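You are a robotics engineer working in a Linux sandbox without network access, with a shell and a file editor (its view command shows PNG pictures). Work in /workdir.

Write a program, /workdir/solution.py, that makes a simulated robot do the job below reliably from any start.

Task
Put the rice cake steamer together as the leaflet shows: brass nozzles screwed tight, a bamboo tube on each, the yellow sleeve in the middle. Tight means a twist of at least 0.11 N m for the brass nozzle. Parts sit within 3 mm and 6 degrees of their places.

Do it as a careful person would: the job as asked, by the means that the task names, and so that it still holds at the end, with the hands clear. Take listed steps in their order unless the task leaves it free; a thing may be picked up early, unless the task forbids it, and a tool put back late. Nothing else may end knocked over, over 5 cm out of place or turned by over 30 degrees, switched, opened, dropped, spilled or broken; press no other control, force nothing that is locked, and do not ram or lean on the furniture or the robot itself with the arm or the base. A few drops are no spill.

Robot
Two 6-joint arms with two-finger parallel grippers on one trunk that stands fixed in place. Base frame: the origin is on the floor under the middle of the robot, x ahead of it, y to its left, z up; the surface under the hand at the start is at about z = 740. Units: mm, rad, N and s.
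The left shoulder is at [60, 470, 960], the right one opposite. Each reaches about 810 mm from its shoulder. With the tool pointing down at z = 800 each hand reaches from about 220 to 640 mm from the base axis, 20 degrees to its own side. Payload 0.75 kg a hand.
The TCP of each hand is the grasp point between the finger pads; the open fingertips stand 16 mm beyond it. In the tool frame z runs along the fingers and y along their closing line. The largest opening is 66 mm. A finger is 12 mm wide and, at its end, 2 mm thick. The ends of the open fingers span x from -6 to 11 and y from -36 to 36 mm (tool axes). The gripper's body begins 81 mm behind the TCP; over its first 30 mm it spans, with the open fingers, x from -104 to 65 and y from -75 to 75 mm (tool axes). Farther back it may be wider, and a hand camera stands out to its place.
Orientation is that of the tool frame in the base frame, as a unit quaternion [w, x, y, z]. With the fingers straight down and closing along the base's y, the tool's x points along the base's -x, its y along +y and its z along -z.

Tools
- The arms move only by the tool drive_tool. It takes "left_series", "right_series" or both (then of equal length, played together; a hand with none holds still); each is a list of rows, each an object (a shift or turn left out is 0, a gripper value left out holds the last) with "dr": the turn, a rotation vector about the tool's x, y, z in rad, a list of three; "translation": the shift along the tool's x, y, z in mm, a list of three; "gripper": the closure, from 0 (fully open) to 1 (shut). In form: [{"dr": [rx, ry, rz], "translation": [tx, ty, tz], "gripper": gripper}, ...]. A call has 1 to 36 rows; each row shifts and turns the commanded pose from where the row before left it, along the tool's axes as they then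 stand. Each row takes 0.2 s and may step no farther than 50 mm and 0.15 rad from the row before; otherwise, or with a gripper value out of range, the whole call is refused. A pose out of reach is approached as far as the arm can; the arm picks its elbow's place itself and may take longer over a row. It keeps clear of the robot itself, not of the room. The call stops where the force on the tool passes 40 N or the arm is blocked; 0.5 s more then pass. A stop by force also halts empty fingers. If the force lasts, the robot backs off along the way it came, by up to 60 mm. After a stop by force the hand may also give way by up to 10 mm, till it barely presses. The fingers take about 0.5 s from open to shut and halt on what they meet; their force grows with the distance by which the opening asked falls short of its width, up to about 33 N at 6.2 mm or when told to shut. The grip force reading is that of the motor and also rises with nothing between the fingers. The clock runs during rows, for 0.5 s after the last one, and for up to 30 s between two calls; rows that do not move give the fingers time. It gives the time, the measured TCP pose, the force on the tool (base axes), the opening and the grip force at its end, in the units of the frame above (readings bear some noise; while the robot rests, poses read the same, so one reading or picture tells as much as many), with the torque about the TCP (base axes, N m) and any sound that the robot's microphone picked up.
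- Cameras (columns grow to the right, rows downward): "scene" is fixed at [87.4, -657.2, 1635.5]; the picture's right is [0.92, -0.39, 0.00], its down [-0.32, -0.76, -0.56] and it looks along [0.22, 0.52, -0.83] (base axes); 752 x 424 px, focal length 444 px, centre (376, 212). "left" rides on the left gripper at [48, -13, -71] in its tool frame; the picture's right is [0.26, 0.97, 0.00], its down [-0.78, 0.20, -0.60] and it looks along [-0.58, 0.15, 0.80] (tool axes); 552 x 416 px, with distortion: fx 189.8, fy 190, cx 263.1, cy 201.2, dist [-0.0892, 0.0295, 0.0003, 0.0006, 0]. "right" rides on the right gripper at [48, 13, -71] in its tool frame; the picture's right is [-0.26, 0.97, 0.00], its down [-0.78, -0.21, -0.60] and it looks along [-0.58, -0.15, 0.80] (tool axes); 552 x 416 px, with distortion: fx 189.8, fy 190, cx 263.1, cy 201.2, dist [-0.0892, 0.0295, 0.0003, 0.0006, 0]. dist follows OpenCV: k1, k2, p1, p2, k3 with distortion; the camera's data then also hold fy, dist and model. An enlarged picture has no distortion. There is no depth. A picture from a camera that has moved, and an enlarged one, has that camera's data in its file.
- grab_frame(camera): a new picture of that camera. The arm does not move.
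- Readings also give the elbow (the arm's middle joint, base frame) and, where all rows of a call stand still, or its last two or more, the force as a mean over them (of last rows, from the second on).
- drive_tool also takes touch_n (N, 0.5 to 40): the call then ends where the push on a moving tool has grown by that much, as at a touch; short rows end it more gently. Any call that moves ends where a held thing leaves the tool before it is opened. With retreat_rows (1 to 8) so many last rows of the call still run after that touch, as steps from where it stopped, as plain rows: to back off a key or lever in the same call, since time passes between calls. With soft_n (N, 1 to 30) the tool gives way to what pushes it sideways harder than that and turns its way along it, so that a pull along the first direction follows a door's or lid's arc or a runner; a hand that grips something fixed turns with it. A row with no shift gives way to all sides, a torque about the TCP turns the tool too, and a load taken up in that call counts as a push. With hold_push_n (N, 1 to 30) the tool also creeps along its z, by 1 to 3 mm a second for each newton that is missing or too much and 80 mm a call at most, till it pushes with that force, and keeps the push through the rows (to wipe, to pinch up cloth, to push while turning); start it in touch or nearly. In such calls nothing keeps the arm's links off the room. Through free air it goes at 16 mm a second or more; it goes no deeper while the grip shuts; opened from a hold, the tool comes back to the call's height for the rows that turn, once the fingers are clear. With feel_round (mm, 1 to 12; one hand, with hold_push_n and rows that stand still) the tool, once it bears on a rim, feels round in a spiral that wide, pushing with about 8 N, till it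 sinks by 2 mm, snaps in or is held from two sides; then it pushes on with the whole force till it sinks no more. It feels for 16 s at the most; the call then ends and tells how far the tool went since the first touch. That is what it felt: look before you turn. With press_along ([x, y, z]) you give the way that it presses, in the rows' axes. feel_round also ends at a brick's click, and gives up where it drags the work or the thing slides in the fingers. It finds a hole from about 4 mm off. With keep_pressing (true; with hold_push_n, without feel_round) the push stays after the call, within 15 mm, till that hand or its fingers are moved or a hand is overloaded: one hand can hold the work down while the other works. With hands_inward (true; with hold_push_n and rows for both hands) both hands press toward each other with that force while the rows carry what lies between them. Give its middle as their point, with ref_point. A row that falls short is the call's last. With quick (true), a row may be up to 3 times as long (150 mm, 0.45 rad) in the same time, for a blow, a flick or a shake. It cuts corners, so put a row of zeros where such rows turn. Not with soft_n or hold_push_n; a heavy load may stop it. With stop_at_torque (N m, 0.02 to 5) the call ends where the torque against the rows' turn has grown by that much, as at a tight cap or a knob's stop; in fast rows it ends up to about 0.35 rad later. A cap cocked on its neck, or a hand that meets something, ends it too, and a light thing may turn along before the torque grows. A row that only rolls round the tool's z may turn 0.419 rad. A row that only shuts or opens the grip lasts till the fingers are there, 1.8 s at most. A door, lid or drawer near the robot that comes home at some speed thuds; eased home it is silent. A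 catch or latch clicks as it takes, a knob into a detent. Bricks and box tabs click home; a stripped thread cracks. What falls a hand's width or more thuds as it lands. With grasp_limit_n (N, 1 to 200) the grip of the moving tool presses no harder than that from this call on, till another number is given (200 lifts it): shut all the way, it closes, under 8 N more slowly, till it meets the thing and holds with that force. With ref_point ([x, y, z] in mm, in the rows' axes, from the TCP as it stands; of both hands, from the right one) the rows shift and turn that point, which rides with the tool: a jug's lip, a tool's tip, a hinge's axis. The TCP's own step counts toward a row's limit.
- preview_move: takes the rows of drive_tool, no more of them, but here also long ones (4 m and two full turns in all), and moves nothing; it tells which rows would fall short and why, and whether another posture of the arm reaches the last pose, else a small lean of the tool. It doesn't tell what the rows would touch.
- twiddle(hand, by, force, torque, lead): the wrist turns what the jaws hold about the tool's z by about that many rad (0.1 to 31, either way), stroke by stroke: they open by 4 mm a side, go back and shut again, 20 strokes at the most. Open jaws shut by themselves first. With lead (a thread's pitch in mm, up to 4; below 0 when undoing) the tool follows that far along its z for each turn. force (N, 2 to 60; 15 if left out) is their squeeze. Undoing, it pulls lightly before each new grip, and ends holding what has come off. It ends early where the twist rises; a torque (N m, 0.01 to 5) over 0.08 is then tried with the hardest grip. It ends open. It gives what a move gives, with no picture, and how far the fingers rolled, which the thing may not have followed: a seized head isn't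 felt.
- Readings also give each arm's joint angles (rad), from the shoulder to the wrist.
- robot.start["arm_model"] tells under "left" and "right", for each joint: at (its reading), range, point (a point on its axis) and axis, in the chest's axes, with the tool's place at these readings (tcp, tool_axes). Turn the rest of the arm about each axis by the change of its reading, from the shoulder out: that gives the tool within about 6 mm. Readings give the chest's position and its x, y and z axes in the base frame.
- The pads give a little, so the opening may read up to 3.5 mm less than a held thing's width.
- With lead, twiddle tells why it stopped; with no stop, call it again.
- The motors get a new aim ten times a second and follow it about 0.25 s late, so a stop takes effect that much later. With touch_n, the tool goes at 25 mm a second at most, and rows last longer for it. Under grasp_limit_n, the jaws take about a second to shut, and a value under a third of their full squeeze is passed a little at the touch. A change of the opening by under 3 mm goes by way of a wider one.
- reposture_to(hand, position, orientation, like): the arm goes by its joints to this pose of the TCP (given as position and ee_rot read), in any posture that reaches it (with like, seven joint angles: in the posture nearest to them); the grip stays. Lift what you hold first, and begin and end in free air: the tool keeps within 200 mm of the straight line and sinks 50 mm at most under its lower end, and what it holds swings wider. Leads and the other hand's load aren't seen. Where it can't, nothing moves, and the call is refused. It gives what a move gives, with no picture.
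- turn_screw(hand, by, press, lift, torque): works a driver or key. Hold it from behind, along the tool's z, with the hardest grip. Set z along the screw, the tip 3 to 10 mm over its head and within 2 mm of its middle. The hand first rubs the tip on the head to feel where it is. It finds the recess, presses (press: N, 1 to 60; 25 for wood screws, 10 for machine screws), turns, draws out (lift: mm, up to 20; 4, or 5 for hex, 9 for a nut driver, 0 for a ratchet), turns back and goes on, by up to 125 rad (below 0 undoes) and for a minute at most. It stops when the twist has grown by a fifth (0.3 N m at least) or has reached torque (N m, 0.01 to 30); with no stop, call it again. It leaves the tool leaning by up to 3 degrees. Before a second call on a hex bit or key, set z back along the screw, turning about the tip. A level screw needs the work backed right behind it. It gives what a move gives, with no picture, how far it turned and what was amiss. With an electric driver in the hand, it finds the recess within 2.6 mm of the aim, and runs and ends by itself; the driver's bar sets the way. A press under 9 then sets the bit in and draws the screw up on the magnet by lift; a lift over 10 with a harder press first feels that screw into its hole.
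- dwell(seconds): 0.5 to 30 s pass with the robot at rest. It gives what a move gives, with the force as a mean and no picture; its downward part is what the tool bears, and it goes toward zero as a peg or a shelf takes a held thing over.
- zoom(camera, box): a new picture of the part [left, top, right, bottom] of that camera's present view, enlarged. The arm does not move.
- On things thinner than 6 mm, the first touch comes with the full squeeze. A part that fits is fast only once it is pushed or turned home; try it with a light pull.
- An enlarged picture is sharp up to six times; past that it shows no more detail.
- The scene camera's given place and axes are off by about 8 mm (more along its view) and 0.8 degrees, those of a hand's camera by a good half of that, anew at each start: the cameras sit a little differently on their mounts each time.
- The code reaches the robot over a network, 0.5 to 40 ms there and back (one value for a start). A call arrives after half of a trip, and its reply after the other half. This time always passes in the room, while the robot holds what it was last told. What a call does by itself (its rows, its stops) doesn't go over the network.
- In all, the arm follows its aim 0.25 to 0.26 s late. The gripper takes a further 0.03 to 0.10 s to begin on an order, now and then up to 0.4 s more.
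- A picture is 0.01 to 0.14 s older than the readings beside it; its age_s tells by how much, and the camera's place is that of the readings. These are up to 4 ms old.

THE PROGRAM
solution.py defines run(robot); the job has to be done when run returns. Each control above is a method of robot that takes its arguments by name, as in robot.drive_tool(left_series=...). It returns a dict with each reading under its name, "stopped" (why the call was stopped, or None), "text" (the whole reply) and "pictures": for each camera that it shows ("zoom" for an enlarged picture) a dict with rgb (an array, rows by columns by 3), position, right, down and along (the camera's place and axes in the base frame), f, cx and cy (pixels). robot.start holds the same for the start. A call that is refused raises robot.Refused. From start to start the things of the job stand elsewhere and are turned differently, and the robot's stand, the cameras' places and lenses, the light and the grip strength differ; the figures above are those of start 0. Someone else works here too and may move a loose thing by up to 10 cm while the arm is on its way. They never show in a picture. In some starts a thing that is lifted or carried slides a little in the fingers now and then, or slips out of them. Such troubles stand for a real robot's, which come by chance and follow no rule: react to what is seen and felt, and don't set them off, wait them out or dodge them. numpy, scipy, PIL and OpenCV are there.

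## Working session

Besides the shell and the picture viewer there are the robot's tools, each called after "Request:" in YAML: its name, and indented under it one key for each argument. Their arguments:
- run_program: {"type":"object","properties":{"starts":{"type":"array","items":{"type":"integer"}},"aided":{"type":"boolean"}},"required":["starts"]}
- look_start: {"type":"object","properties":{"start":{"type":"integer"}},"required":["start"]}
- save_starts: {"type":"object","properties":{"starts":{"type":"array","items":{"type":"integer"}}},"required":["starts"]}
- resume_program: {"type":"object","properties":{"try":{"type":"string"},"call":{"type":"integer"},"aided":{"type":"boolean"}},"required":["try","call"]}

Start 0 reads:
time: 0.0
left_position: [273.5, 93.8, 1075.7]
left_ee_rot: [-0.004, 0.001, 1.0, 0.008]
left_wrist_force: [-1.2, -0.4, 0.5]
left_torque: [0.0, -0.04, -0.02]
left_opening: 65.7
left_grasp_force: 0.0
left_joint angles: [1.054, 0.278, 0.0, 1.15, 0.0, 1.733, 1.051]
left_elbow: [128.0, 348.4, 1231.3]
right_position: [315.8, -158.0, 1063.7]
right_ee_rot: [-0.004, -0.002, 1.0, -0.006]
right_wrist_force: [0.1, 0.6, -0.5]
right_torque: [-0.03, 0.02, 0.02]
right_opening: 66.2
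right_grasp_force: 0.1
right_joint angles: [0.885, 0.161, 0.0, 1.354, 0.0, 1.642, 0.88]
right_elbow: [129.7, -385.2, 1249.9]
chest position: [-0.0, 0.1, 960.0]
chest axes: [[1.0, 0.0, 0.0], [0.0, 1.0, 0.0], [0.0, 0.0, 1.0]]
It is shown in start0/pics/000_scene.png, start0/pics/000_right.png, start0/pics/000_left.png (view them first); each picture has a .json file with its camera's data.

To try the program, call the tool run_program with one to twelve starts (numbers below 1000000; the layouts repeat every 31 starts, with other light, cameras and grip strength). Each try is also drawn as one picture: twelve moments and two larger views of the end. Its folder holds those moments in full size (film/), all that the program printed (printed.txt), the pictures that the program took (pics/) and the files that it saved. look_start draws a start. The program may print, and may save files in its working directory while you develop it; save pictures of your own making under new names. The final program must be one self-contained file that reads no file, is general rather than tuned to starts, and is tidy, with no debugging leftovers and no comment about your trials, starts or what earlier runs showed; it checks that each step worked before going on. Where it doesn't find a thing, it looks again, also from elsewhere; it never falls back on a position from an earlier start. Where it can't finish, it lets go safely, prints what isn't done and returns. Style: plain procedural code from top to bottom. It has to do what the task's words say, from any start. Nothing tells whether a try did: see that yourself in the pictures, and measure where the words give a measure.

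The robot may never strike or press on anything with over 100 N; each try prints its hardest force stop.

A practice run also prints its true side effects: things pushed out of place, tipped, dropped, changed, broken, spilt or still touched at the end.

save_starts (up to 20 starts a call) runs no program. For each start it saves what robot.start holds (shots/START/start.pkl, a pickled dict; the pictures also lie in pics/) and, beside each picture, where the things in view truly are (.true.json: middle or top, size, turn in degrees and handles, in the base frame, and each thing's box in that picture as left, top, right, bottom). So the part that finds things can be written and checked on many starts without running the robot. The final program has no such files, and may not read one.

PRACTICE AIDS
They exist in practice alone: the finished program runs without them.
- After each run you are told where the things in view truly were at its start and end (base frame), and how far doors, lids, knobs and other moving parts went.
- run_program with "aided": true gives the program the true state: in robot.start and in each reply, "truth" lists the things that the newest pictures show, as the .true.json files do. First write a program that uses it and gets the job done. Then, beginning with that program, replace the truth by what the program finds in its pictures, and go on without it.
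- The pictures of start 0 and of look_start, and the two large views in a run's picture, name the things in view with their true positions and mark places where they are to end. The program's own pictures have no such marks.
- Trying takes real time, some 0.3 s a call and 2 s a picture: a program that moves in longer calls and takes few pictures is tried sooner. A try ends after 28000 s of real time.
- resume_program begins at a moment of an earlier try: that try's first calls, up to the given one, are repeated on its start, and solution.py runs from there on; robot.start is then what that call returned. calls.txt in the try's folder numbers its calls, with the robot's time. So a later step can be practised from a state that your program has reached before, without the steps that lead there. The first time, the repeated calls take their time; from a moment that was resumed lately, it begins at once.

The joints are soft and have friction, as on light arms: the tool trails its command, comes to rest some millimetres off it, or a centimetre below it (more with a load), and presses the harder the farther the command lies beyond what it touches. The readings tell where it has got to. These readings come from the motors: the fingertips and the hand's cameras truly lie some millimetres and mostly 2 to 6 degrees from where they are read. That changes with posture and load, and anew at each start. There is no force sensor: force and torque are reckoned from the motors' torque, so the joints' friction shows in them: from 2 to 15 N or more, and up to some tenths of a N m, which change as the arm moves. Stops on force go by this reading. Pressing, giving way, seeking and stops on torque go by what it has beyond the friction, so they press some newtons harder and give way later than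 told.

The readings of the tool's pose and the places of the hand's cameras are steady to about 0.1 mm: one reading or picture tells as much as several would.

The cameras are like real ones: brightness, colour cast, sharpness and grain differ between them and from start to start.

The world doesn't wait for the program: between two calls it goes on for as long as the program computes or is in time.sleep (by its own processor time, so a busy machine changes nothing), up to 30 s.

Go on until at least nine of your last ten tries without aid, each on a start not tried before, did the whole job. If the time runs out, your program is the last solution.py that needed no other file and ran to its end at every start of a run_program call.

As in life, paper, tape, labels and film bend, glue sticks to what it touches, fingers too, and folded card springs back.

```bash
cd /workdir; ls -laR . | head -50; cat start0/pics/*.json; nproc; free -g; python3 -V
```

```text
.:
total 16
drwxr-xr-x  4 agent agent 4096 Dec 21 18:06 .
drwxr-xr-x 22 root  root  4096 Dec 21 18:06 ..
drwxr-xr-x  2 agent agent 4096 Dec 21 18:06 pics
drwxr-xr-x  3 agent agent 4096 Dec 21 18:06 start0

./pics:
total 8
drwxr-xr-x 2 agent agent 4096 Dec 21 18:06 .
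drwxr-xr-x 4 agent agent 4096 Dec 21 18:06 ..

./start0:
total 12
drwxr-xr-x 3 agent agent 4096 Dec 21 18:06 .
drwxr-xr-x 4 agent agent 4096 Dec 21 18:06 ..
drwxr-xr-x 2 agent agent 4096 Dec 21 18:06 pics

./start0/pics:
total 1092
drwxr-xr-x 2 agent agent   4096 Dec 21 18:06 .
drwxr-xr-x 3 agent agent   4096 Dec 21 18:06 ..
-rw-r--r-- 1 agent agent    271 Jan  1  1970 000_left.json
-rw-r--r-- 1 agent agent 313746 Jan  1  1970 000_left.png
-rw-r--r-- 1 agent agent    276 Jan  1  1970 000_right.json
-rw-r--r-- 1 agent agent 328460 Jan  1  1970 000_right.png
-rw-r--r-- 1 agent agent    195 Jan  1  1970 000_scene.json
-rw-r--r-- 1 agent agent 448157 Jan  1  1970 000_scene.png
{"position": [225.8, 79.4, 1146.5], "right": [-0.2545, 0.9669, 0.0183], "down": [0.7804, 0.1941, 0.5945], "along": [0.5713, 0.1655, -0.8039], "f": 189.8, "cx": 263.1, "cy": 201.2, "fy": 190.0, "dist": [-0.0892, 0.0295, 0.0003, 0.0006, 0], "model": "radial", "age_s": 0.1}{"position": [268.5, -144.7, 1134.6], "right": [0.2506, 0.968, -0.0116], "down": [0.7814, -0.1952, 0.5926], "along": [0.5714, -0.1576, -0.8054], "f": 189.8, "cx": 263.1, "cy": 201.2, "fy": 190.0, "dist": [-0.0892, 0.0295, 0.0003, 0.0006, 0], "model": "radial", "age_s": 0.094}{"position": [87.4, -657.2, 1635.5], "right": [0.9215, -0.3884, 0.0], "down": [-0.3212, -0.7622, -0.562], "along": [0.2183, 0.5179, -0.8271], "f": 444.3, "cx": 376.0, "cy": 212.0, "age_s": 0.113}2
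               total        used        free      shared  buff/cache   available
Mem:               3           0           3           0           0           3
Swap:              0           0           0
Python 3.13.15
```

View /workdir/start0/pics/000_scene.png

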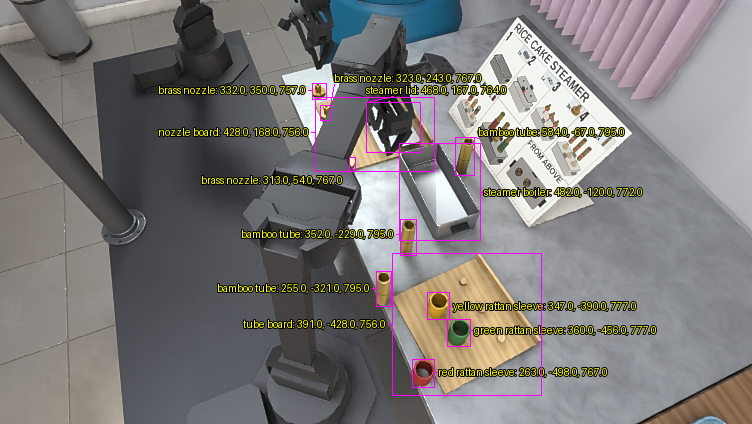

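View /workdir/start0/pics/000_left.png

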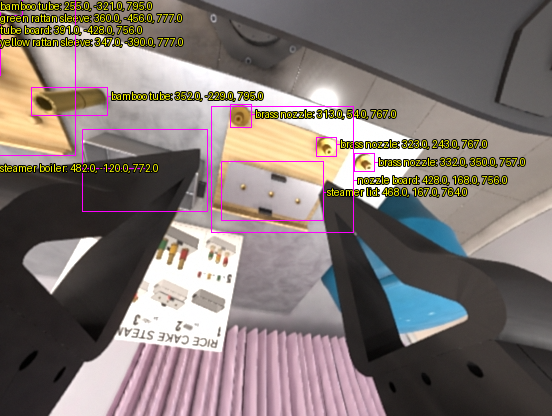

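View /workdir/start0/pics/000_right.png

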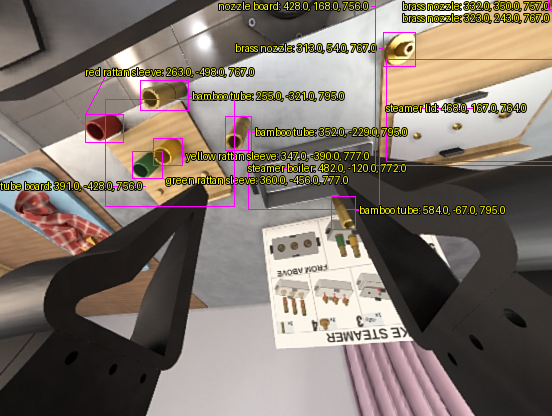

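Request:
save_starts:
  starts: [0,1,2,3,4,5,6,7,8,9,10,11,12,13,14,15]

```text
shots/0: start.pkl, pics/000_scene.true.json, pics/000_right.true.json, pics/000_left.true.json
shots/1: start.pkl, pics/000_scene.true.json, pics/000_right.true.json, pics/000_left.true.json
shots/2: start.pkl, pics/000_scene.true.json, pics/000_right.true.json, pics/000_left.true.json
shots/3: start.pkl, pics/000_scene.true.json, pics/000_right.true.json, pics/000_left.true.json
shots/4: start.pkl, pics/000_scene.true.json, pics/000_right.true.json, pics/000_left.true.json
shots/5: start.pkl, pics/000_scene.true.json, pics/000_right.true.json, pics/000_left.true.json
shots/6: start.pkl, pics/000_scene.true.json, pics/000_right.true.json, pics/000_left.true.json
shots/7: start.pkl, pics/000_scene.true.json, pics/000_right.true.json, pics/000_left.true.json
shots/8: start.pkl, pics/000_scene.true.json, pics/000_right.true.json, pics/000_left.true.json
shots/9: start.pkl, pics/000_scene.true.json, pics/000_right.true.json, pics/000_left.true.json
shots/10: start.pkl, pics/000_scene.true.json, pics/000_right.true.json, pics/000_left.true.json
shots/11: start.pkl, pics/000_scene.true.json, pics/000_right.true.json, pics/000_left.true.json
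shots/12: start.pkl, pics/000_scene.true.json, pics/000_right.true.json, pics/000_left.true.json
shots/13: start.pkl, pics/000_scene.true.json, pics/000_right.true.json, pics/000_left.true.json
shots/14: start.pkl, pics/000_scene.true.json, pics/000_right.true.json, pics/000_left.true.json
shots/15: start.pkl, pics/000_scene.true.json, pics/000_right.true.json, pics/000_left.true.json
```

```bash
cd /workdir; cat > solution.py <<'E'
import numpy as np, pickle
from PIL import Image
def run(robot):
    s=robot.start
    for k,v in s.items():
        if k!='pictures': print(k, repr(v)[:6000])
    print([m for m in dir(robot) if not m.startswith('_')])
    r=robot.zoom(camera='scene',box=[440,10,640,230])
    print(r['text'])
    print({k:v for k,v in r['pictures']['zoom'].items() if k!='rgb'}, r['pictures']['zoom']['rgb'].shape)
    r=robot.zoom(camera='right',box=[255,215,435,355])
    print(r['text'])
    print({k:v for k,v in r['pictures']['zoom'].items() if k!='rgb'}, r['pictures']['zoom']['rgb'].shape)
    r=robot.zoom(camera='left',box=[205,100,385,240])
    r=robot.zoom(camera='scene',box=[380,130,500,250])
    r=robot.zoom(camera='scene',box=[370,260,520,400])
E
```

```text
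(no output)
```

Request:
run_program:
  starts: [0]
  aided: true

```text
start 0: the program ran to its end; ended at 0 s after 5 calls; force stops 0; side effects: none; picture: runs/002_start0/film.png
truly, at the start (base frame, mm): steamer boiler middle [482.0, -120.0, 772.0], turned -92.0 degrees; steamer lid middle [468.0, 167.0, 764.0], turned -91.0 degrees; bamboo tube middle [584.0, -67.0, 795.0], turned -109.0 degrees; red rattan sleeve middle [263.0, -498.0, 767.0], turned 151.0 degrees; bamboo tube middle [255.0, -321.0, 795.0], turned 163.0 degrees; yellow rattan sleeve middle [347.0, -390.0, 777.0], turned 43.0 degrees; bamboo tube middle [352.0, -229.0, 795.0], turned 83.0 degrees; green rattan sleeve middle [360.0, -456.0, 777.0], turned -171.0 degrees; brass nozzle middle [332.0, 350.0, 757.0], turned 132.0 degrees; brass nozzle middle [313.0, 54.0, 767.0], turned -86.0 degrees; brass nozzle middle [323.0, 243.0, 767.0], turned -180.0 degrees; nozzle board middle [428.0, 168.0, 756.0], turned -91.0 degrees; tube board middle [391.0, -428.0, 756.0], turned -86.0 degrees
truly, at the end (base frame, mm): steamer boiler middle [482.0, -120.0, 772.0], turned -92.0 degrees; steamer lid middle [468.0, 167.0, 764.0], turned -91.0 degrees; bamboo tube middle [584.0, -67.0, 795.0], turned -109.0 degrees; red rattan sleeve middle [263.0, -498.0, 767.0], turned 151.0 degrees; bamboo tube middle [255.0, -321.0, 795.0], turned 163.0 degrees; yellow rattan sleeve middle [347.0, -390.0, 777.0], turned 43.0 degrees; bamboo tube middle [352.0, -229.0, 795.0], turned 83.0 degrees; green rattan sleeve middle [360.0, -456.0, 777.0], turned -171.0 degrees; brass nozzle middle [332.0, 350.0, 757.0], turned 132.0 degrees; brass nozzle middle [313.0, 54.0, 767.0],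 turned -86.0 degrees; brass nozzle middle [323.0, 243.0, 767.0], turned -180.0 degrees; nozzle board middle [428.0, 168.0, 756.0], turned -91.0 degrees; tube board middle [391.0, -428.0, 756.0], turned -86.0 degrees
0, 243.0, 767.0], 'size': [40.0, 38.0, 35.0], 'yaw': -180.0, 'tilt': 0, 'foot_top_z': [750.0, 785.0]}, {'name': 'nozzle board', 'centre': [428.0, 168.0, 756.0], 'size': [270.0, 250.0, 32.0], 'yaw': -91.0, 'tilt': 0, 'foot_top_z': [740.0, 772.0]}, {'name': 'tube board', 'centre': [391.0, -428.0, 756.0], 'size': [220.0, 220.0, 32.0], 'yaw': -86.0, 'tilt': 0, 'foot_top_z': [740.0, 772.0]}]
arm_model {'left': {'at': [1.0547, 0.27663, 0.0, 1.14982, 0.0, 1.73276, 1.05139], 'range': [[-3.05433, 3.05433], [-1.81514, 1.22173], [0.0, 0.0], [0.03491, 3.10669], [-3.05433, 3.05433], [-1.8326, 2.19911], [-3.05433, 3.05433]], 'point': [[60.0, 470.0, -48.0], [60.0, 470.0, 0.0], [60.0, 470.0, 0.0], [128.7, 348.9, 272.3], [226.4, 176.7, 301.1], [275.2, 90.7, 315.4], [274.3, 92.3, 210.7]], 'axis': [[0.0, 0.0, -1.0], [0.8698, 0.4934, 0.0], [0.0, 0.0, 0.0], [0.8698, 0.4934, 0.0], [-0.4883, 0.8608, -0.1438], [0.8698, 0.4934, 0.0], [0.0087, -0.0154, 0.9998]], 'slides': [False, False, False, False, False, False, False], 'tcp': [273.5, 93.7, 115.7], 'tool_axes': [[-1.0, 0.0026, 0.008], [0.0027, 0.9999, 0.0153], [-0.0079, 0.0154, -0.9999]]}, 'right': {'at': [0.88436, 0.1604, 0.0, 1.35455, -0.00035, 1.64148, 0.8793], 'range': [[-3.05433, 3.05433], [-1.81514, 1.22173], [0.0, 0.0], [0.03491, 3.10669], [-3.05433, 3.05433], [-1.8326, 2.19911], [-3.05433, 3.05433]], 'point': [[60.0, -470.0, -48.1], [60.0, -470.0, 0.0], [60.0, -470.0, 0.0], [127.6, -387.5, 286.6], [254.2, -233.0, 297.8], [317.5, -155.8, 303.4], [316.5, -157.0, 198.6]], 'axis': [[0.0, 0.0, 1.0], [-0.7735, 0.6338, 0.0], [0.0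, 0.0, 0.0], [-0.7735, 0.6338, 0.0], [0.6328, 0.7723, 0.0558], [-0.7735, 0.6338, -0.0003], [-0.0093, -0.0117, -0.9999]], 'slides': [False, False, False, False, False, False, False], 'tcp': [315.7, -158.1, 103.7], 'tool_axes': [[-1.0, -0.0042, 0.0085], [-0.0043, 0.9999, -0.0117], [-0.0085, -0.0117, -0.9999]]}}
['Refused', 'start']
1.93 times; it has an f, cx and cy of its own
{'position': array([  87.4, -657.2, 1635.5]), 'right': array([ 0.9215, -0.3884,  0.    ]), 'down': array([-0.3212, -0.7622, -0.562 ]), 'along': array([ 0.2183,  0.5179, -0.8271]), 'f': 856.3, 'cx': 59.9, 'cy': 389.3, 'age_s': 0.087} (424, 752, 3)
2.77 times; it has an f, cx and cy of its own
{'position': array([ 268.5, -144.7, 1134.6]), 'right': array([ 0.2506,  0.968 , -0.0116]), 'down': array([ 0.7814, -0.1952,  0.5926]), 'along': array([ 0.5714, -0.1576, -0.8054]), 'f': 526.6, 'cx': 33.2, 'cy': -38.3, 'age_s': 0.11} (417, 552, 3)
```

```bash
cd /workdir; ls -R runs shots/0; cat runs/002_start0/printed.txt | head -c 6000; cat runs/002_start0/calls.txt; cat shots/0/pics/000_scene.true.json
```

```text
runs:
002_start0

runs/002_start0:
calls.txt
film
film.png
pics
printed.txt
solution.py

runs/002_start0/film:
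00_0s.png
01_0s.png
02_0s.png
03_0s.png
04_0s.png
05_0s.png
06_0s.png
07_0s.png
08_0s.png
09_0s.png
10_0s.png
11_0s.png

runs/002_start0/pics:
000_left.json
000_left.png
000_right.json
000_right.png
000_scene.json
000_scene.png
001_zoom.json
001_zoom.png
002_zoom.json
002_zoom.png
003_zoom.json
003_zoom.png
004_zoom.json
004_zoom.png
005_zoom.json
005_zoom.png

shots/0:
pics
start.pkl

shots/0/pics:
000_left.json
000_left.png
000_left.true.json
000_right.json
000_right.png
000_right.true.json
000_scene.json
000_scene.png
000_scene.true.json
stopped None
text 'time: 0.0\nleft_position: [273.5, 93.8, 1075.7]\nleft_ee_rot: [-0.004, 0.001, 1.0, 0.008]\nleft_wrist_force: [-1.2, -0.4, 0.5]\nleft_torque: [0.0, -0.04, -0.02]\nleft_opening: 65.7\nleft_grasp_force: 0.0\nleft_joint angles: [1.054, 0.278, 0.0, 1.15, 0.0, 1.733, 1.051]\nleft_elbow: [128.0, 348.4, 1231.3]\nright_position: [315.8, -158.0, 1063.7]\nright_ee_rot: [-0.004, -0.002, 1.0, -0.006]\nright_wrist_force: [0.1, 0.6, -0.5]\nright_torque: [-0.03, 0.02, 0.02]\nright_opening: 66.2\nright_grasp_force: 0.1\nright_joint angles: [0.885, 0.161, 0.0, 1.354, 0.0, 1.642, 0.88]\nright_elbow: [129.7, -385.2, 1249.9]\nchest position: [-0.0, 0.1, 960.0]\nchest axes: [[1.0, 0.0, 0.0], [0.0, 1.0, 0.0], [0.0, 0.0, 1.0]]'
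time 0.0
left_position [273.5, 93.8, 1075.7]
left_ee_rot [-0.004, 0.001, 1.0, 0.008]
left_wrist_force [-1.2, -0.4, 0.5]
left_torque [0.0, -0.04, -0.02]
left_opening 65.7
left_grasp_force 0.0
left_joint angles [1.054, 0.278, 0.0, 1.15, 0.0, 1.733, 1.051]
left_elbow [128.0, 348.4, 1231.3]
right_position [315.8, -158.0, 1063.7]
right_ee_rot [-0.004, -0.002, 1.0, -0.006]
right_wrist_force [0.1, 0.6, -0.5]
right_torque [-0.03, 0.02, 0.02]
right_opening 66.2
right_grasp_force 0.1
right_joint angles [0.885, 0.161, 0.0, 1.354, 0.0, 1.642, 0.88]
right_elbow [129.7, -385.2, 1249.9]
chest position [-0.0, 0.1, 960.0]
chest axes [[1.0, 0.0, 0.0], [0.0, 1.0, 0.0], [0.0, 0.0, 1.0]]
truth [{'name': 'steamer boiler', 'centre': [482.0, -120.0, 772.0], 'size': [266.0, 110.0, 65.0], 'yaw': -92.0, 'tilt': 0, 'foot_top_z': [740.0, 805.0]}, {'name': 'steamer lid', 'centre': [468.0, 167.0, 764.0], 'size': [232.0, 112.0, 29.0], 'yaw': -91.0, 'tilt': 0, 'foot_top_z': [750.0, 779.0]}, {'name': 'bamboo tube', 'centre': [584.0, -67.0, 795.0], 'size': [29.0, 28.0, 110.0], 'yaw': -109.0, 'tilt': 0, 'foot_top_z': [740.0, 850.0]}, {'name': 'red rattan sleeve', 'centre': [263.0, -498.0, 767.0], 'size': [38.0, 38.0, 55.0], 'yaw': 151.0, 'tilt': 0, 'foot_top_z': [740.0, 795.0]}, {'name': 'bamboo tube', 'centre': [255.0, -321.0, 795.0], 'size': [29.0, 28.0, 110.0], 'yaw': 163.0, 'tilt': 0, 'foot_top_z': [740.0, 850.0]}, {'name': 'yellow rattan sleeve', 'centre': [347.0, -390.0, 777.0], 'size': [38.0, 38.0, 55.0], 'yaw': 43.0, 'tilt': 0, 'foot_top_z': [750.0, 805.0]}, {'name': 'bamboo tube', 'centre': [352.0, -229.0, 795.0], 'size': [29.0, 28.0, 110.0], 'yaw': 83.0, 'tilt': 0, 'foot_top_z': [740.0, 850.0]}, {'name': 'green rattan sleeve', 'centre': [360.0, -456.0, 777.0], 'size': [38.0, 38.0, 55.0], 'yaw': -171.0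, 'tilt': 0, 'foot_top_z': [750.0, 805.0]}, {'name': 'brass nozzle', 'centre': [332.0, 350.0, 757.0], 'size': [40.0, 38.0, 35.0], 'yaw': 132.0, 'tilt': 0, 'foot_top_z': [740.0, 775.0]}, {'name': 'brass nozzle', 'centre': [313.0, 54.0, 767.0], 'size': [40.0, 38.0, 35.0], 'yaw': -86.0, 'tilt': 0, 'foot_top_z': [750.0, 785.0]}, {'name': 'brass nozzle', 'centre': [323.0, 243.0, 767.0], 'size': [40.0, 38.0, 35.0], 'yaw': -180.0, 'tilt': 0, 'foot_top_z': [750.0, 785.0]}, {'name': 'nozzle board', 'centre': [428.0, 168.0, 756.0], 'size': [270.0, 250.0, 32.0], 'yaw': -91.0, 'tilt': 0, 'foot_top_z': [740.0, 772.0]}, {'name': 'tube board', 'centre': [391.0, -428.0, 756.0], 'size': [220.0, 220.0, 32.0], 'yaw': -86.0, 'tilt': 0, 'foot_top_z': [740.0, 772.0]}]
arm_model {'left': {'at': [1.0547, 0.27663, 0.0, 1.14982, 0.0, 1.73276, 1.05139], 'range': [[-3.05433, 3.05433], [-1.81514, 1.22173], [0.0, 0.0], [0.03491, 3.10669], [-3.05433, 3.05433], [-1.8326, 2.19911], [-3.05433, 3.05433]], 'point': [[60.0, 470.0, -48.0], [60.0, 470.0, 0.0], [60.0, 470.0, 0.0], [128.7, 348.9, 272.3], [226.4, 176.7, 301.1], [275.2, 90.7, 315.4], [274.3, 92.3, 210.7]], 'axis': [[0.0, 0.0, -1.0], [0.8698, 0.4934, 0.0], [0.0, 0.0, 0.0], [0.8698, 0.4934, 0.0], [-0.4883, 0.8608, -0.1438], [0.8698, 0.4934, 0.0], [0.0087, -0.0154, 0.9998]], 'slides': [False, False, False, False, False, False, False], 'tcp': [273.5, 93.7, 115.7], 'tool_axes': [[-1.0, 0.0026, 0.008], [0.0027, 0.9999, 0.0153], [-0.0079, 0.0154, -0.9999]]}, 'right': {'at': [0.88436, 0.1604, 0.0, 1.35455, -0.00035, 1.64148, 0.8793], 'range': [[-3.05433, 3.05433], [-1.81514, 1.22173], [0.0, 0.0], [0.03491, 3.10669], [-3.05433, 3.05433], [-1.8326, 2.19911], [-3.05433, 3.05433]], 'point': [[60.0, -470.0, -48.1], [60.0, -470.0, 0.0], [60.0, -470.0, 0.0], [127.6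, -387.5, 286.6], [254.2, -233.0, 297.8], [317.5, -155.8, 303.4], [316.5, -157.0, 198.6]], 'axis': [[0.0, 0.0, 1.0], [-0.7735, 0.6338, 0.0], [0.0, 0.0, 0.0], [-0.7735, 0.6338, 0.0], [0.6328, 0.7723, 0.0558], [-0.7735, 0.6338, -0.0003], [-0.0093, -0.0117, -0.9999]], 'slides': [False, False, False, False, False, False, False], 'tcp': [315.7, -158.1, 103.7], 'tool_axes': [[-1.0, -0.0042, 0.0085], [-0.0043, 0.9999, -0.0117], [-0.0085, -0.0117, -0.9999]]}}
['Refused', 'start']
1.93 times; it has an f, cx and cy of its own
{'position': array([  87.4, -657.2, 1635.5]), 'right': array([ 0.9215, -0.3884,  0.    ]), 'down': array([-0.3212, -0.7622, -0.562 ]), 'along': array([ 0.2183,  0.5179, -0.8271]), 'f': 856.3, 'cx': 59.9, 'cy': 389.3, 'age_s': 0.087} (424, 752, 3)
2.77 times; it has an f, cx and cy of its own
{'position': array([ 268.5, -144.7, 1134.6]), 'right': array([ 0.2506,  0.968 , -0.0116]), 'down': array([ 0.7814, -0.1952,  0.5926]), 'along': array([ 0.5714, -0.1576, -0.8054]), 'f': 526.6, 'cx': 33.2, 'cy': -38.3, 'age_s': 0.11} (417, 552, 3)
1 0.0 s zoom
2 0.1 s zoom
3 0.1 s zoom
4 0.1 s zoom
5 0.1 s zoom
{"time_s": 0.0, "things": [{"name": "steamer boiler", "centre": [482.0, -120.0, 772.0], "size": [266.0, 110.0, 65.0], "yaw": -92.0, "tilt": 0, "foot_top_z": [740.0, 805.0], "box": [399, 143, 480, 240]}, {"name": "steamer lid", "centre": [468.0, 167.0, 764.0], "size": [232.0, 112.0, 29.0], "yaw": -91.0, "tilt": 0, "foot_top_z": [750.0, 779.0], "box": [366, 102, 420, 152]}, {"name": "bamboo tube", "centre": [584.0, -67.0, 795.0], "size": [29.0, 28.0, 110.0], "yaw": -109.0, "tilt": 0, "foot_top_z": [740.0, 850.0], "box": [455, 137, 474, 175]}, {"name": "red rattan sleeve", "centre": [263.0, -498.0, 767.0], "size": [38.0, 38.0, 55.0], "yaw": 151.0, "tilt": 0, "foot_top_z":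 [740.0, 795.0], "box": [412, 359, 434, 387]}, {"name": "bamboo tube", "centre": [255.0, -321.0, 795.0], "size": [29.0, 28.0, 110.0], "yaw": 163.0, "tilt": 0, "foot_top_z": [740.0, 850.0], "box": [376, 271, 391, 306]}, {"name": "yellow rattan sleeve", "centre": [347.0, -390.0, 777.0], "size": [38.0, 38.0, 55.0], "yaw": 43.0, "tilt": 0, "foot_top_z": [750.0, 805.0], "box": [427, 292, 449, 319]}, {"name": "bamboo tube", "centre": [352.0, -229.0, 795.0], "size": [29.0, 28.0, 110.0], "yaw": 83.0, "tilt": 0, "foot_top_z": [740.0, 850.0], "box": [400, 219, 416, 255]}, {"name": "green rattan sleeve", "centre": [360.0, -456.0, 777.0], "size": [38.0, 38.0, 55.0], "yaw": -171.0, "tilt": 0, "foot_top_z": [750.0, 805.0], "box": [447, 319, 470, 346]}, {"name": "brass nozzle", "centre": [332.0, 350.0, 757.0], "size": [40.0, 38.0, 35.0], "yaw": 132.0, "tilt": 0, "foot_top_z": [740.0, 775.0], "box": [312, 83, 326, 99]}, {"name": "brass nozzle", "centre": [313.0, 54.0, 767.0], "size": [40.0, 38.0, 35.0], "yaw": -86.0, "tilt": 0, "foot_top_z": [750.0, 785.0], "box": [349, 157, 355, 169]}, {"name": "brass nozzle", "centre": [323.0, 243.0, 767.0], "size": [40.0, 38.0, 35.0], "yaw": -180.0, "tilt": 0, "foot_top_z": [750.0, 785.0], "box": [320, 105, 330, 120]}, {"name": "nozzle board", "centre": [428.0, 168.0, 756.0], "size": [270.0, 250.0, 32.0], "yaw": -91.0, "tilt": 0, "foot_top_z": [740.0, 772.0], "box": [315, 97, 434, 171]}, {"name": "tube board", "centre": [391.0, -428.0, 756.0], "size": [220.0, 220.0, 32.0], "yaw": -86.0, "tilt": 0, "foot_top_z": [740.0, 772.0], "box": [392, 253, 541, 395]}]}
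```

View /workdir/runs/002_start0/pics/001_zoom.png

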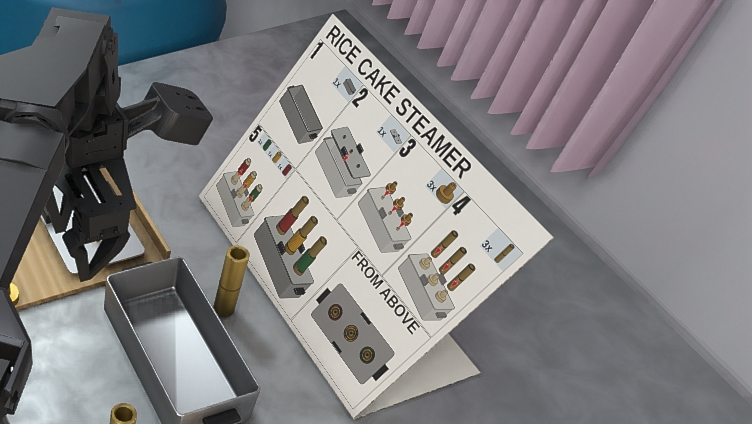

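View /workdir/runs/002_start0/pics/002_zoom.png

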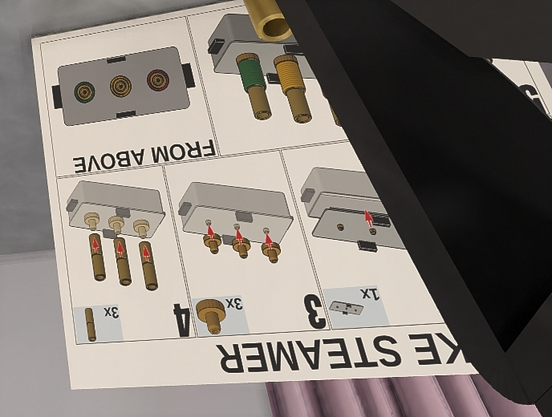

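View /workdir/runs/002_start0/pics/003_zoom.png

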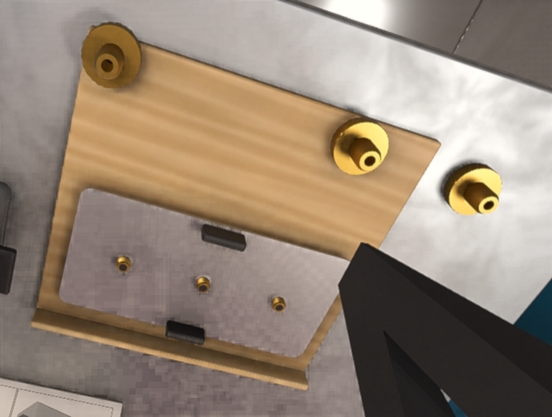

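View /workdir/runs/002_start0/film.png

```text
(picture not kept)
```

```bash
cd /workdir; cat > t_mont.py <<'E'
import pickle,json,numpy as np
from PIL import Image
ims=[]
for s in range(16):
    d=pickle.load(open(f'shots/{s}/start.pkl','rb'))
    ims.append(d['pictures']['scene']['rgb'][:, 150:700])
    th={}
    allt=[]
    for c in ['scene','left','right']:
        for t in json.load(open(f'shots/{s}/pics/000_{c}.true.json'))['things']:
            th[(t['name'],tuple(t['centre']))]=t
    print('--',s, np.round(d['pictures']['scene']['position']),d['pictures']['scene']['along'], d['left_position'],d['right_position'],d['chest position'])
    for k,t in sorted(th.items()): print('   ',t['name'],t['centre'],t['size'],t['yaw'],t['tilt']) if s in (1,2,3) or t['name'] in('steamer boiler','steamer lid') else None
for k in range(2):
    Image.fromarray(np.vstack([np.hstack(ims[k*8+i*3:k*8+i*3+3] if i<2 else ims[k*8+6:k*8+8]+[ims[0]*0]) for i in range(3)])).save(f'm{k}.png')
E
python3 t_mont.py
```

```text
-- 0 [  87. -657. 1636.] [ 0.2183  0.5179 -0.8271] [273.5, 93.8, 1075.7] [315.8, -158.0, 1063.7] [-0.0, 0.1, 960.0]
    steamer boiler [482.0, -120.0, 772.0] [266.0, 110.0, 65.0] -92.0 0
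    steamer lid [468.0, 167.0, 764.0] [232.0, 112.0, 29.0] -91.0 0
-- 1 [-159. 1066. 2167.] [ 0.3317 -0.5511 -0.7657] [393.9, 134.5, 966.4] [365.5, -201.1, 1034.7] [-0.0, -0.1, 960.1]
    bamboo tube [388.0, -288.0, 805.0] [29.0, 28.0, 110.0] 9.0 0
    bamboo tube [501.0, -90.0, 754.0] [29.0, 28.0, 110.0] -156.0 90
    bamboo tube [591.0, -113.0, 795.0] [29.0, 28.0, 110.0] -98.0 0
    brass nozzle [309.0, 190.0, 757.0] [40.0, 38.0, 35.0] -71.0 0
    brass nozzle [313.0, 265.0, 757.0] [40.0, 38.0, 35.0] -58.0 0
    brass nozzle [331.0, 467.0, 763.0] [40.0, 38.0, 35.0] -163.0 20
    green rattan sleeve [329.0, -208.0, 767.0] [38.0, 38.0, 55.0] 57.0 0
    nozzle board [464.0, 329.0, 756.0] [270.0, 250.0, 32.0] -93.0 0
    red rattan sleeve [439.0, -155.0, 777.0] [38.0, 38.0, 55.0] -91.0 0
    steamer boiler [476.0, 26.0, 772.0] [266.0, 110.0, 65.0] -8.0 0
    steamer leaflet [771.0, 2.0, 873.0] [420.0, 193.0, 265.0] -102.0 0
    steamer lid [504.0, 327.0, 764.0] [232.0, 112.0, 29.0] -93.0 0
    tube board [460.0, -255.0, 756.0] [220.0, 220.0, 32.0] -90.0 0
    yellow rattan sleeve [527.0, -408.0, 767.0] [38.0, 38.0, 55.0] 136.0 0
-- 2 [ -83. 1033. 2212.] [ 0.2276 -0.5587 -0.7975] [325.0, 137.5, 1009.7] [305.2, -177.8, 1069.0] [-0.0, -0.1, 959.9]
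    bamboo tube [307.0, -293.0, 805.0] [29.0, 28.0, 110.0] -106.0 0
    bamboo tube [359.0, -148.0, 805.0] [29.0, 28.0, 110.0] -47.0 0
    bamboo tube [476.0, -253.0, 805.0] [29.0, 28.0, 110.0] -54.0 0
    brass nozzle [273.0, 273.0, 757.0] [40.0, 38.0, 35.0] -99.0 0
    brass nozzle [332.0, 418.0, 767.0] [40.0, 38.0, 35.0] -165.0 0
    brass nozzle [586.0, 182.0, 757.0] [40.0, 38.0, 35.0] -76.0 0
    green rattan sleeve [555.0, -220.0, 767.0] [38.0, 38.0, 55.0] 2.0 0
    nozzle board [445.0, 366.0, 756.0] [270.0, 250.0, 32.0] -87.0 0
    red rattan sleeve [316.0, -223.0, 777.0] [38.0, 38.0, 55.0] -105.0 0
    steamer boiler [451.0, 20.0, 772.0] [266.0, 110.0, 65.0] -32.0 0
    steamer lid [485.0, 368.0, 764.0] [232.0, 112.0, 29.0] -87.0 0
    tube board [403.0, -242.0, 756.0] [220.0, 220.0, 32.0] -90.0 0
    yellow rattan sleeve [373.0, -407.0, 767.0] [38.0, 38.0, 55.0] 173.0 0
-- 3 [-678. 1418. 2196.] [ 0.471  -0.6505 -0.5958] [395.3, 130.6, 965.6] [321.5, -144.5, 1012.0] [-0.2, 0.1, 960.1]
    bamboo tube [311.0, -167.0, 805.0] [29.0, 28.0, 110.0] -64.0 0
    bamboo tube [538.0, -207.0, 795.0] [29.0, 28.0, 110.0] -56.0 0
    bamboo tube [588.0, 50.0, 795.0] [29.0, 28.0, 110.0] 98.0 0
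    brass nozzle [315.0, -97.0, 757.0] [40.0, 38.0, 35.0] -10.0 0
    brass nozzle [329.0, 24.0, 757.0] [40.0, 38.0, 35.0] 56.0 0
    brass nozzle [359.0, 354.0, 767.0] [40.0, 38.0, 35.0] 6.0 0
    green rattan sleeve [470.0, -411.0, 767.0] [38.0, 38.0, 55.0] -134.0 0
    nozzle board [465.0, 320.0, 756.0] [270.0, 250.0, 32.0] -91.0 0
    red rattan sleeve [281.0, -303.0, 767.0] [38.0, 38.0, 55.0] 20.0 0
    steamer boiler [439.0, 24.0, 772.0] [266.0, 110.0, 65.0] -94.0 0
    steamer leaflet [750.0, 19.0, 873.0] [420.0, 193.0, 265.0] -82.0 0
    steamer lid [505.0, 319.0, 764.0] [232.0, 112.0, 29.0] -91.0 0
    tube board [410.0, -255.0, 756.0] [220.0, 220.0, 32.0] -90.0 0
    yellow rattan sleeve [396.0, -335.0, 777.0] [38.0, 38.0, 55.0] -116.0 0
-- 4 [ 280.  828. 1894.] [ 0.149  -0.5769 -0.8031] [265.2, 116.6, 1086.0] [319.4, -150.2, 1061.6] [0.2, -0.2, 960.0]
    steamer boiler [567.0, 34.0, 772.0] [266.0, 110.0, 65.0] -179.0 0
    steamer lid [547.0, 293.0, 764.0] [232.0, 112.0, 29.0] -84.0 0
-- 5 [  326. -1034.  1724.] [ 0.0796  0.7109 -0.6988] [324.1, 139.0, 1006.7] [335.7, -104.0, 965.1] [-0.1, 0.1, 960.1]
    steamer boiler [568.0, 14.0, 772.0] [266.0, 110.0, 65.0] -88.0 0
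    steamer lid [516.0, 410.0, 764.0] [232.0, 112.0, 29.0] -90.0 0
-- 6 [ 229.  890. 1484.] [ 0.1736 -0.7084 -0.6841] [272.3, 96.2, 1084.0] [328.4, -127.8, 1045.0] [0.0, 0.0, 960.0]
    steamer boiler [436.0, 77.0, 772.0] [266.0, 110.0, 65.0] -85.0 0
    steamer lid [383.0, 534.0, 761.0] [232.0, 112.0, 29.0] 175.0 6
-- 7 [ 254. -511. 1646.] [ 0.1149  0.5478 -0.8287] [304.4, 179.9, 1096.9] [349.8, -39.6, 965.2] [0.0, 0.2, 960.2]
    steamer boiler [594.0, 137.0, 772.0] [266.0, 110.0, 65.0] -91.0 0
    steamer lid [517.0, 443.0, 764.0] [232.0, 112.0, 29.0] -84.0 0
-- 8 [ 259. -894. 1402.] [ 0.0819  0.7665 -0.637 ] [340.6, 89.0, 992.1] [312.8, -163.7, 1044.8] [-0.0, 0.0, 959.9]
    steamer boiler [504.0, -15.0, 772.0] [266.0, 110.0, 65.0] -85.0 0
    steamer lid [494.0, 313.0, 764.0] [232.0, 112.0, 29.0] -81.0 0
-- 9 [-213. -705. 2280.] [ 0.3394  0.4492 -0.8265] [330.0, 125.9, 1037.0] [326.8, -131.8, 997.2] [-0.2, -0.0, 960.0]
    steamer boiler [571.0, 13.0, 772.0] [266.0, 110.0, 65.0] -98.0 0
    steamer lid [525.0, 339.0, 764.0] [232.0, 112.0, 29.0] -91.0 0
-- 10 [ 292. -839. 1480.] [-0.0138  0.7202 -0.6937] [351.4, -0.7, 963.4] [386.5, -331.2, 1076.1] [0.0, -0.0, 960.0]
    steamer boiler [441.0, -40.0, 772.0] [266.0, 110.0, 65.0] -86.0 0
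    steamer lid [432.0, 296.0, 764.0] [232.0, 112.0, 29.0] -100.0 0
-- 11 [ 175.  702. 1416.] [ 0.2249 -0.7392 -0.6349] [333.1, 116.6, 1052.2] [361.9, -207.6, 1054.9] [0.1, -0.1, 959.9]
    steamer boiler [506.0, -101.0, 772.0] [266.0, 110.0, 65.0] 24.0 0
    steamer lid [530.0, 192.0, 764.0] [232.0, 112.0, 29.0] -104.0 0
-- 12 [ 123. -659. 1613.] [ 0.2077  0.5963 -0.7755] [266.0, 113.7, 1068.8] [323.2, -140.3, 998.2] [-0.1, -0.0, 960.0]
    steamer boiler [499.0, -30.0, 772.0] [266.0, 110.0, 65.0] -93.0 0
    steamer lid [459.0, 266.0, 764.0] [232.0, 112.0, 29.0] -91.0 0
-- 13 [  74. -781. 1380.] [ 0.3526  0.7158 -0.6028] [346.7, 59.6, 965.7] [369.9, -192.7, 1012.2] [-0.1, -0.0, 959.9]
    steamer boiler [513.0, -132.0, 772.0] [266.0, 110.0, 65.0] -11.0 0
    steamer lid [536.0, 211.0, 764.0] [232.0, 112.0, 29.0] -101.0 0
-- 14 [  -3. -942. 1652.] [ 0.3208  0.7308 -0.6025] [412.4, 218.2, 997.3] [332.6, -116.6, 1022.8] [0.0, -0.0, 960.1]
    steamer boiler [540.0, 125.0, 772.0] [266.0, 110.0, 65.0] -90.0 0
    steamer lid [532.0, 459.0, 764.0] [232.0, 112.0, 29.0] -88.0 0
-- 15 [ 100. -791. 1402.] [ 0.3913  0.6658 -0.6353] [351.1, 26.9, 965.4] [362.2, -265.6, 1071.2] [-0.1, 0.3, 960.2]
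    steamer boiler [505.0, -13.0, 772.0] [266.0, 110.0, 65.0] -4.0 0
    steamer lid [517.0, 223.0, 764.0] [232.0, 112.0, 29.0] -105.0 0
```

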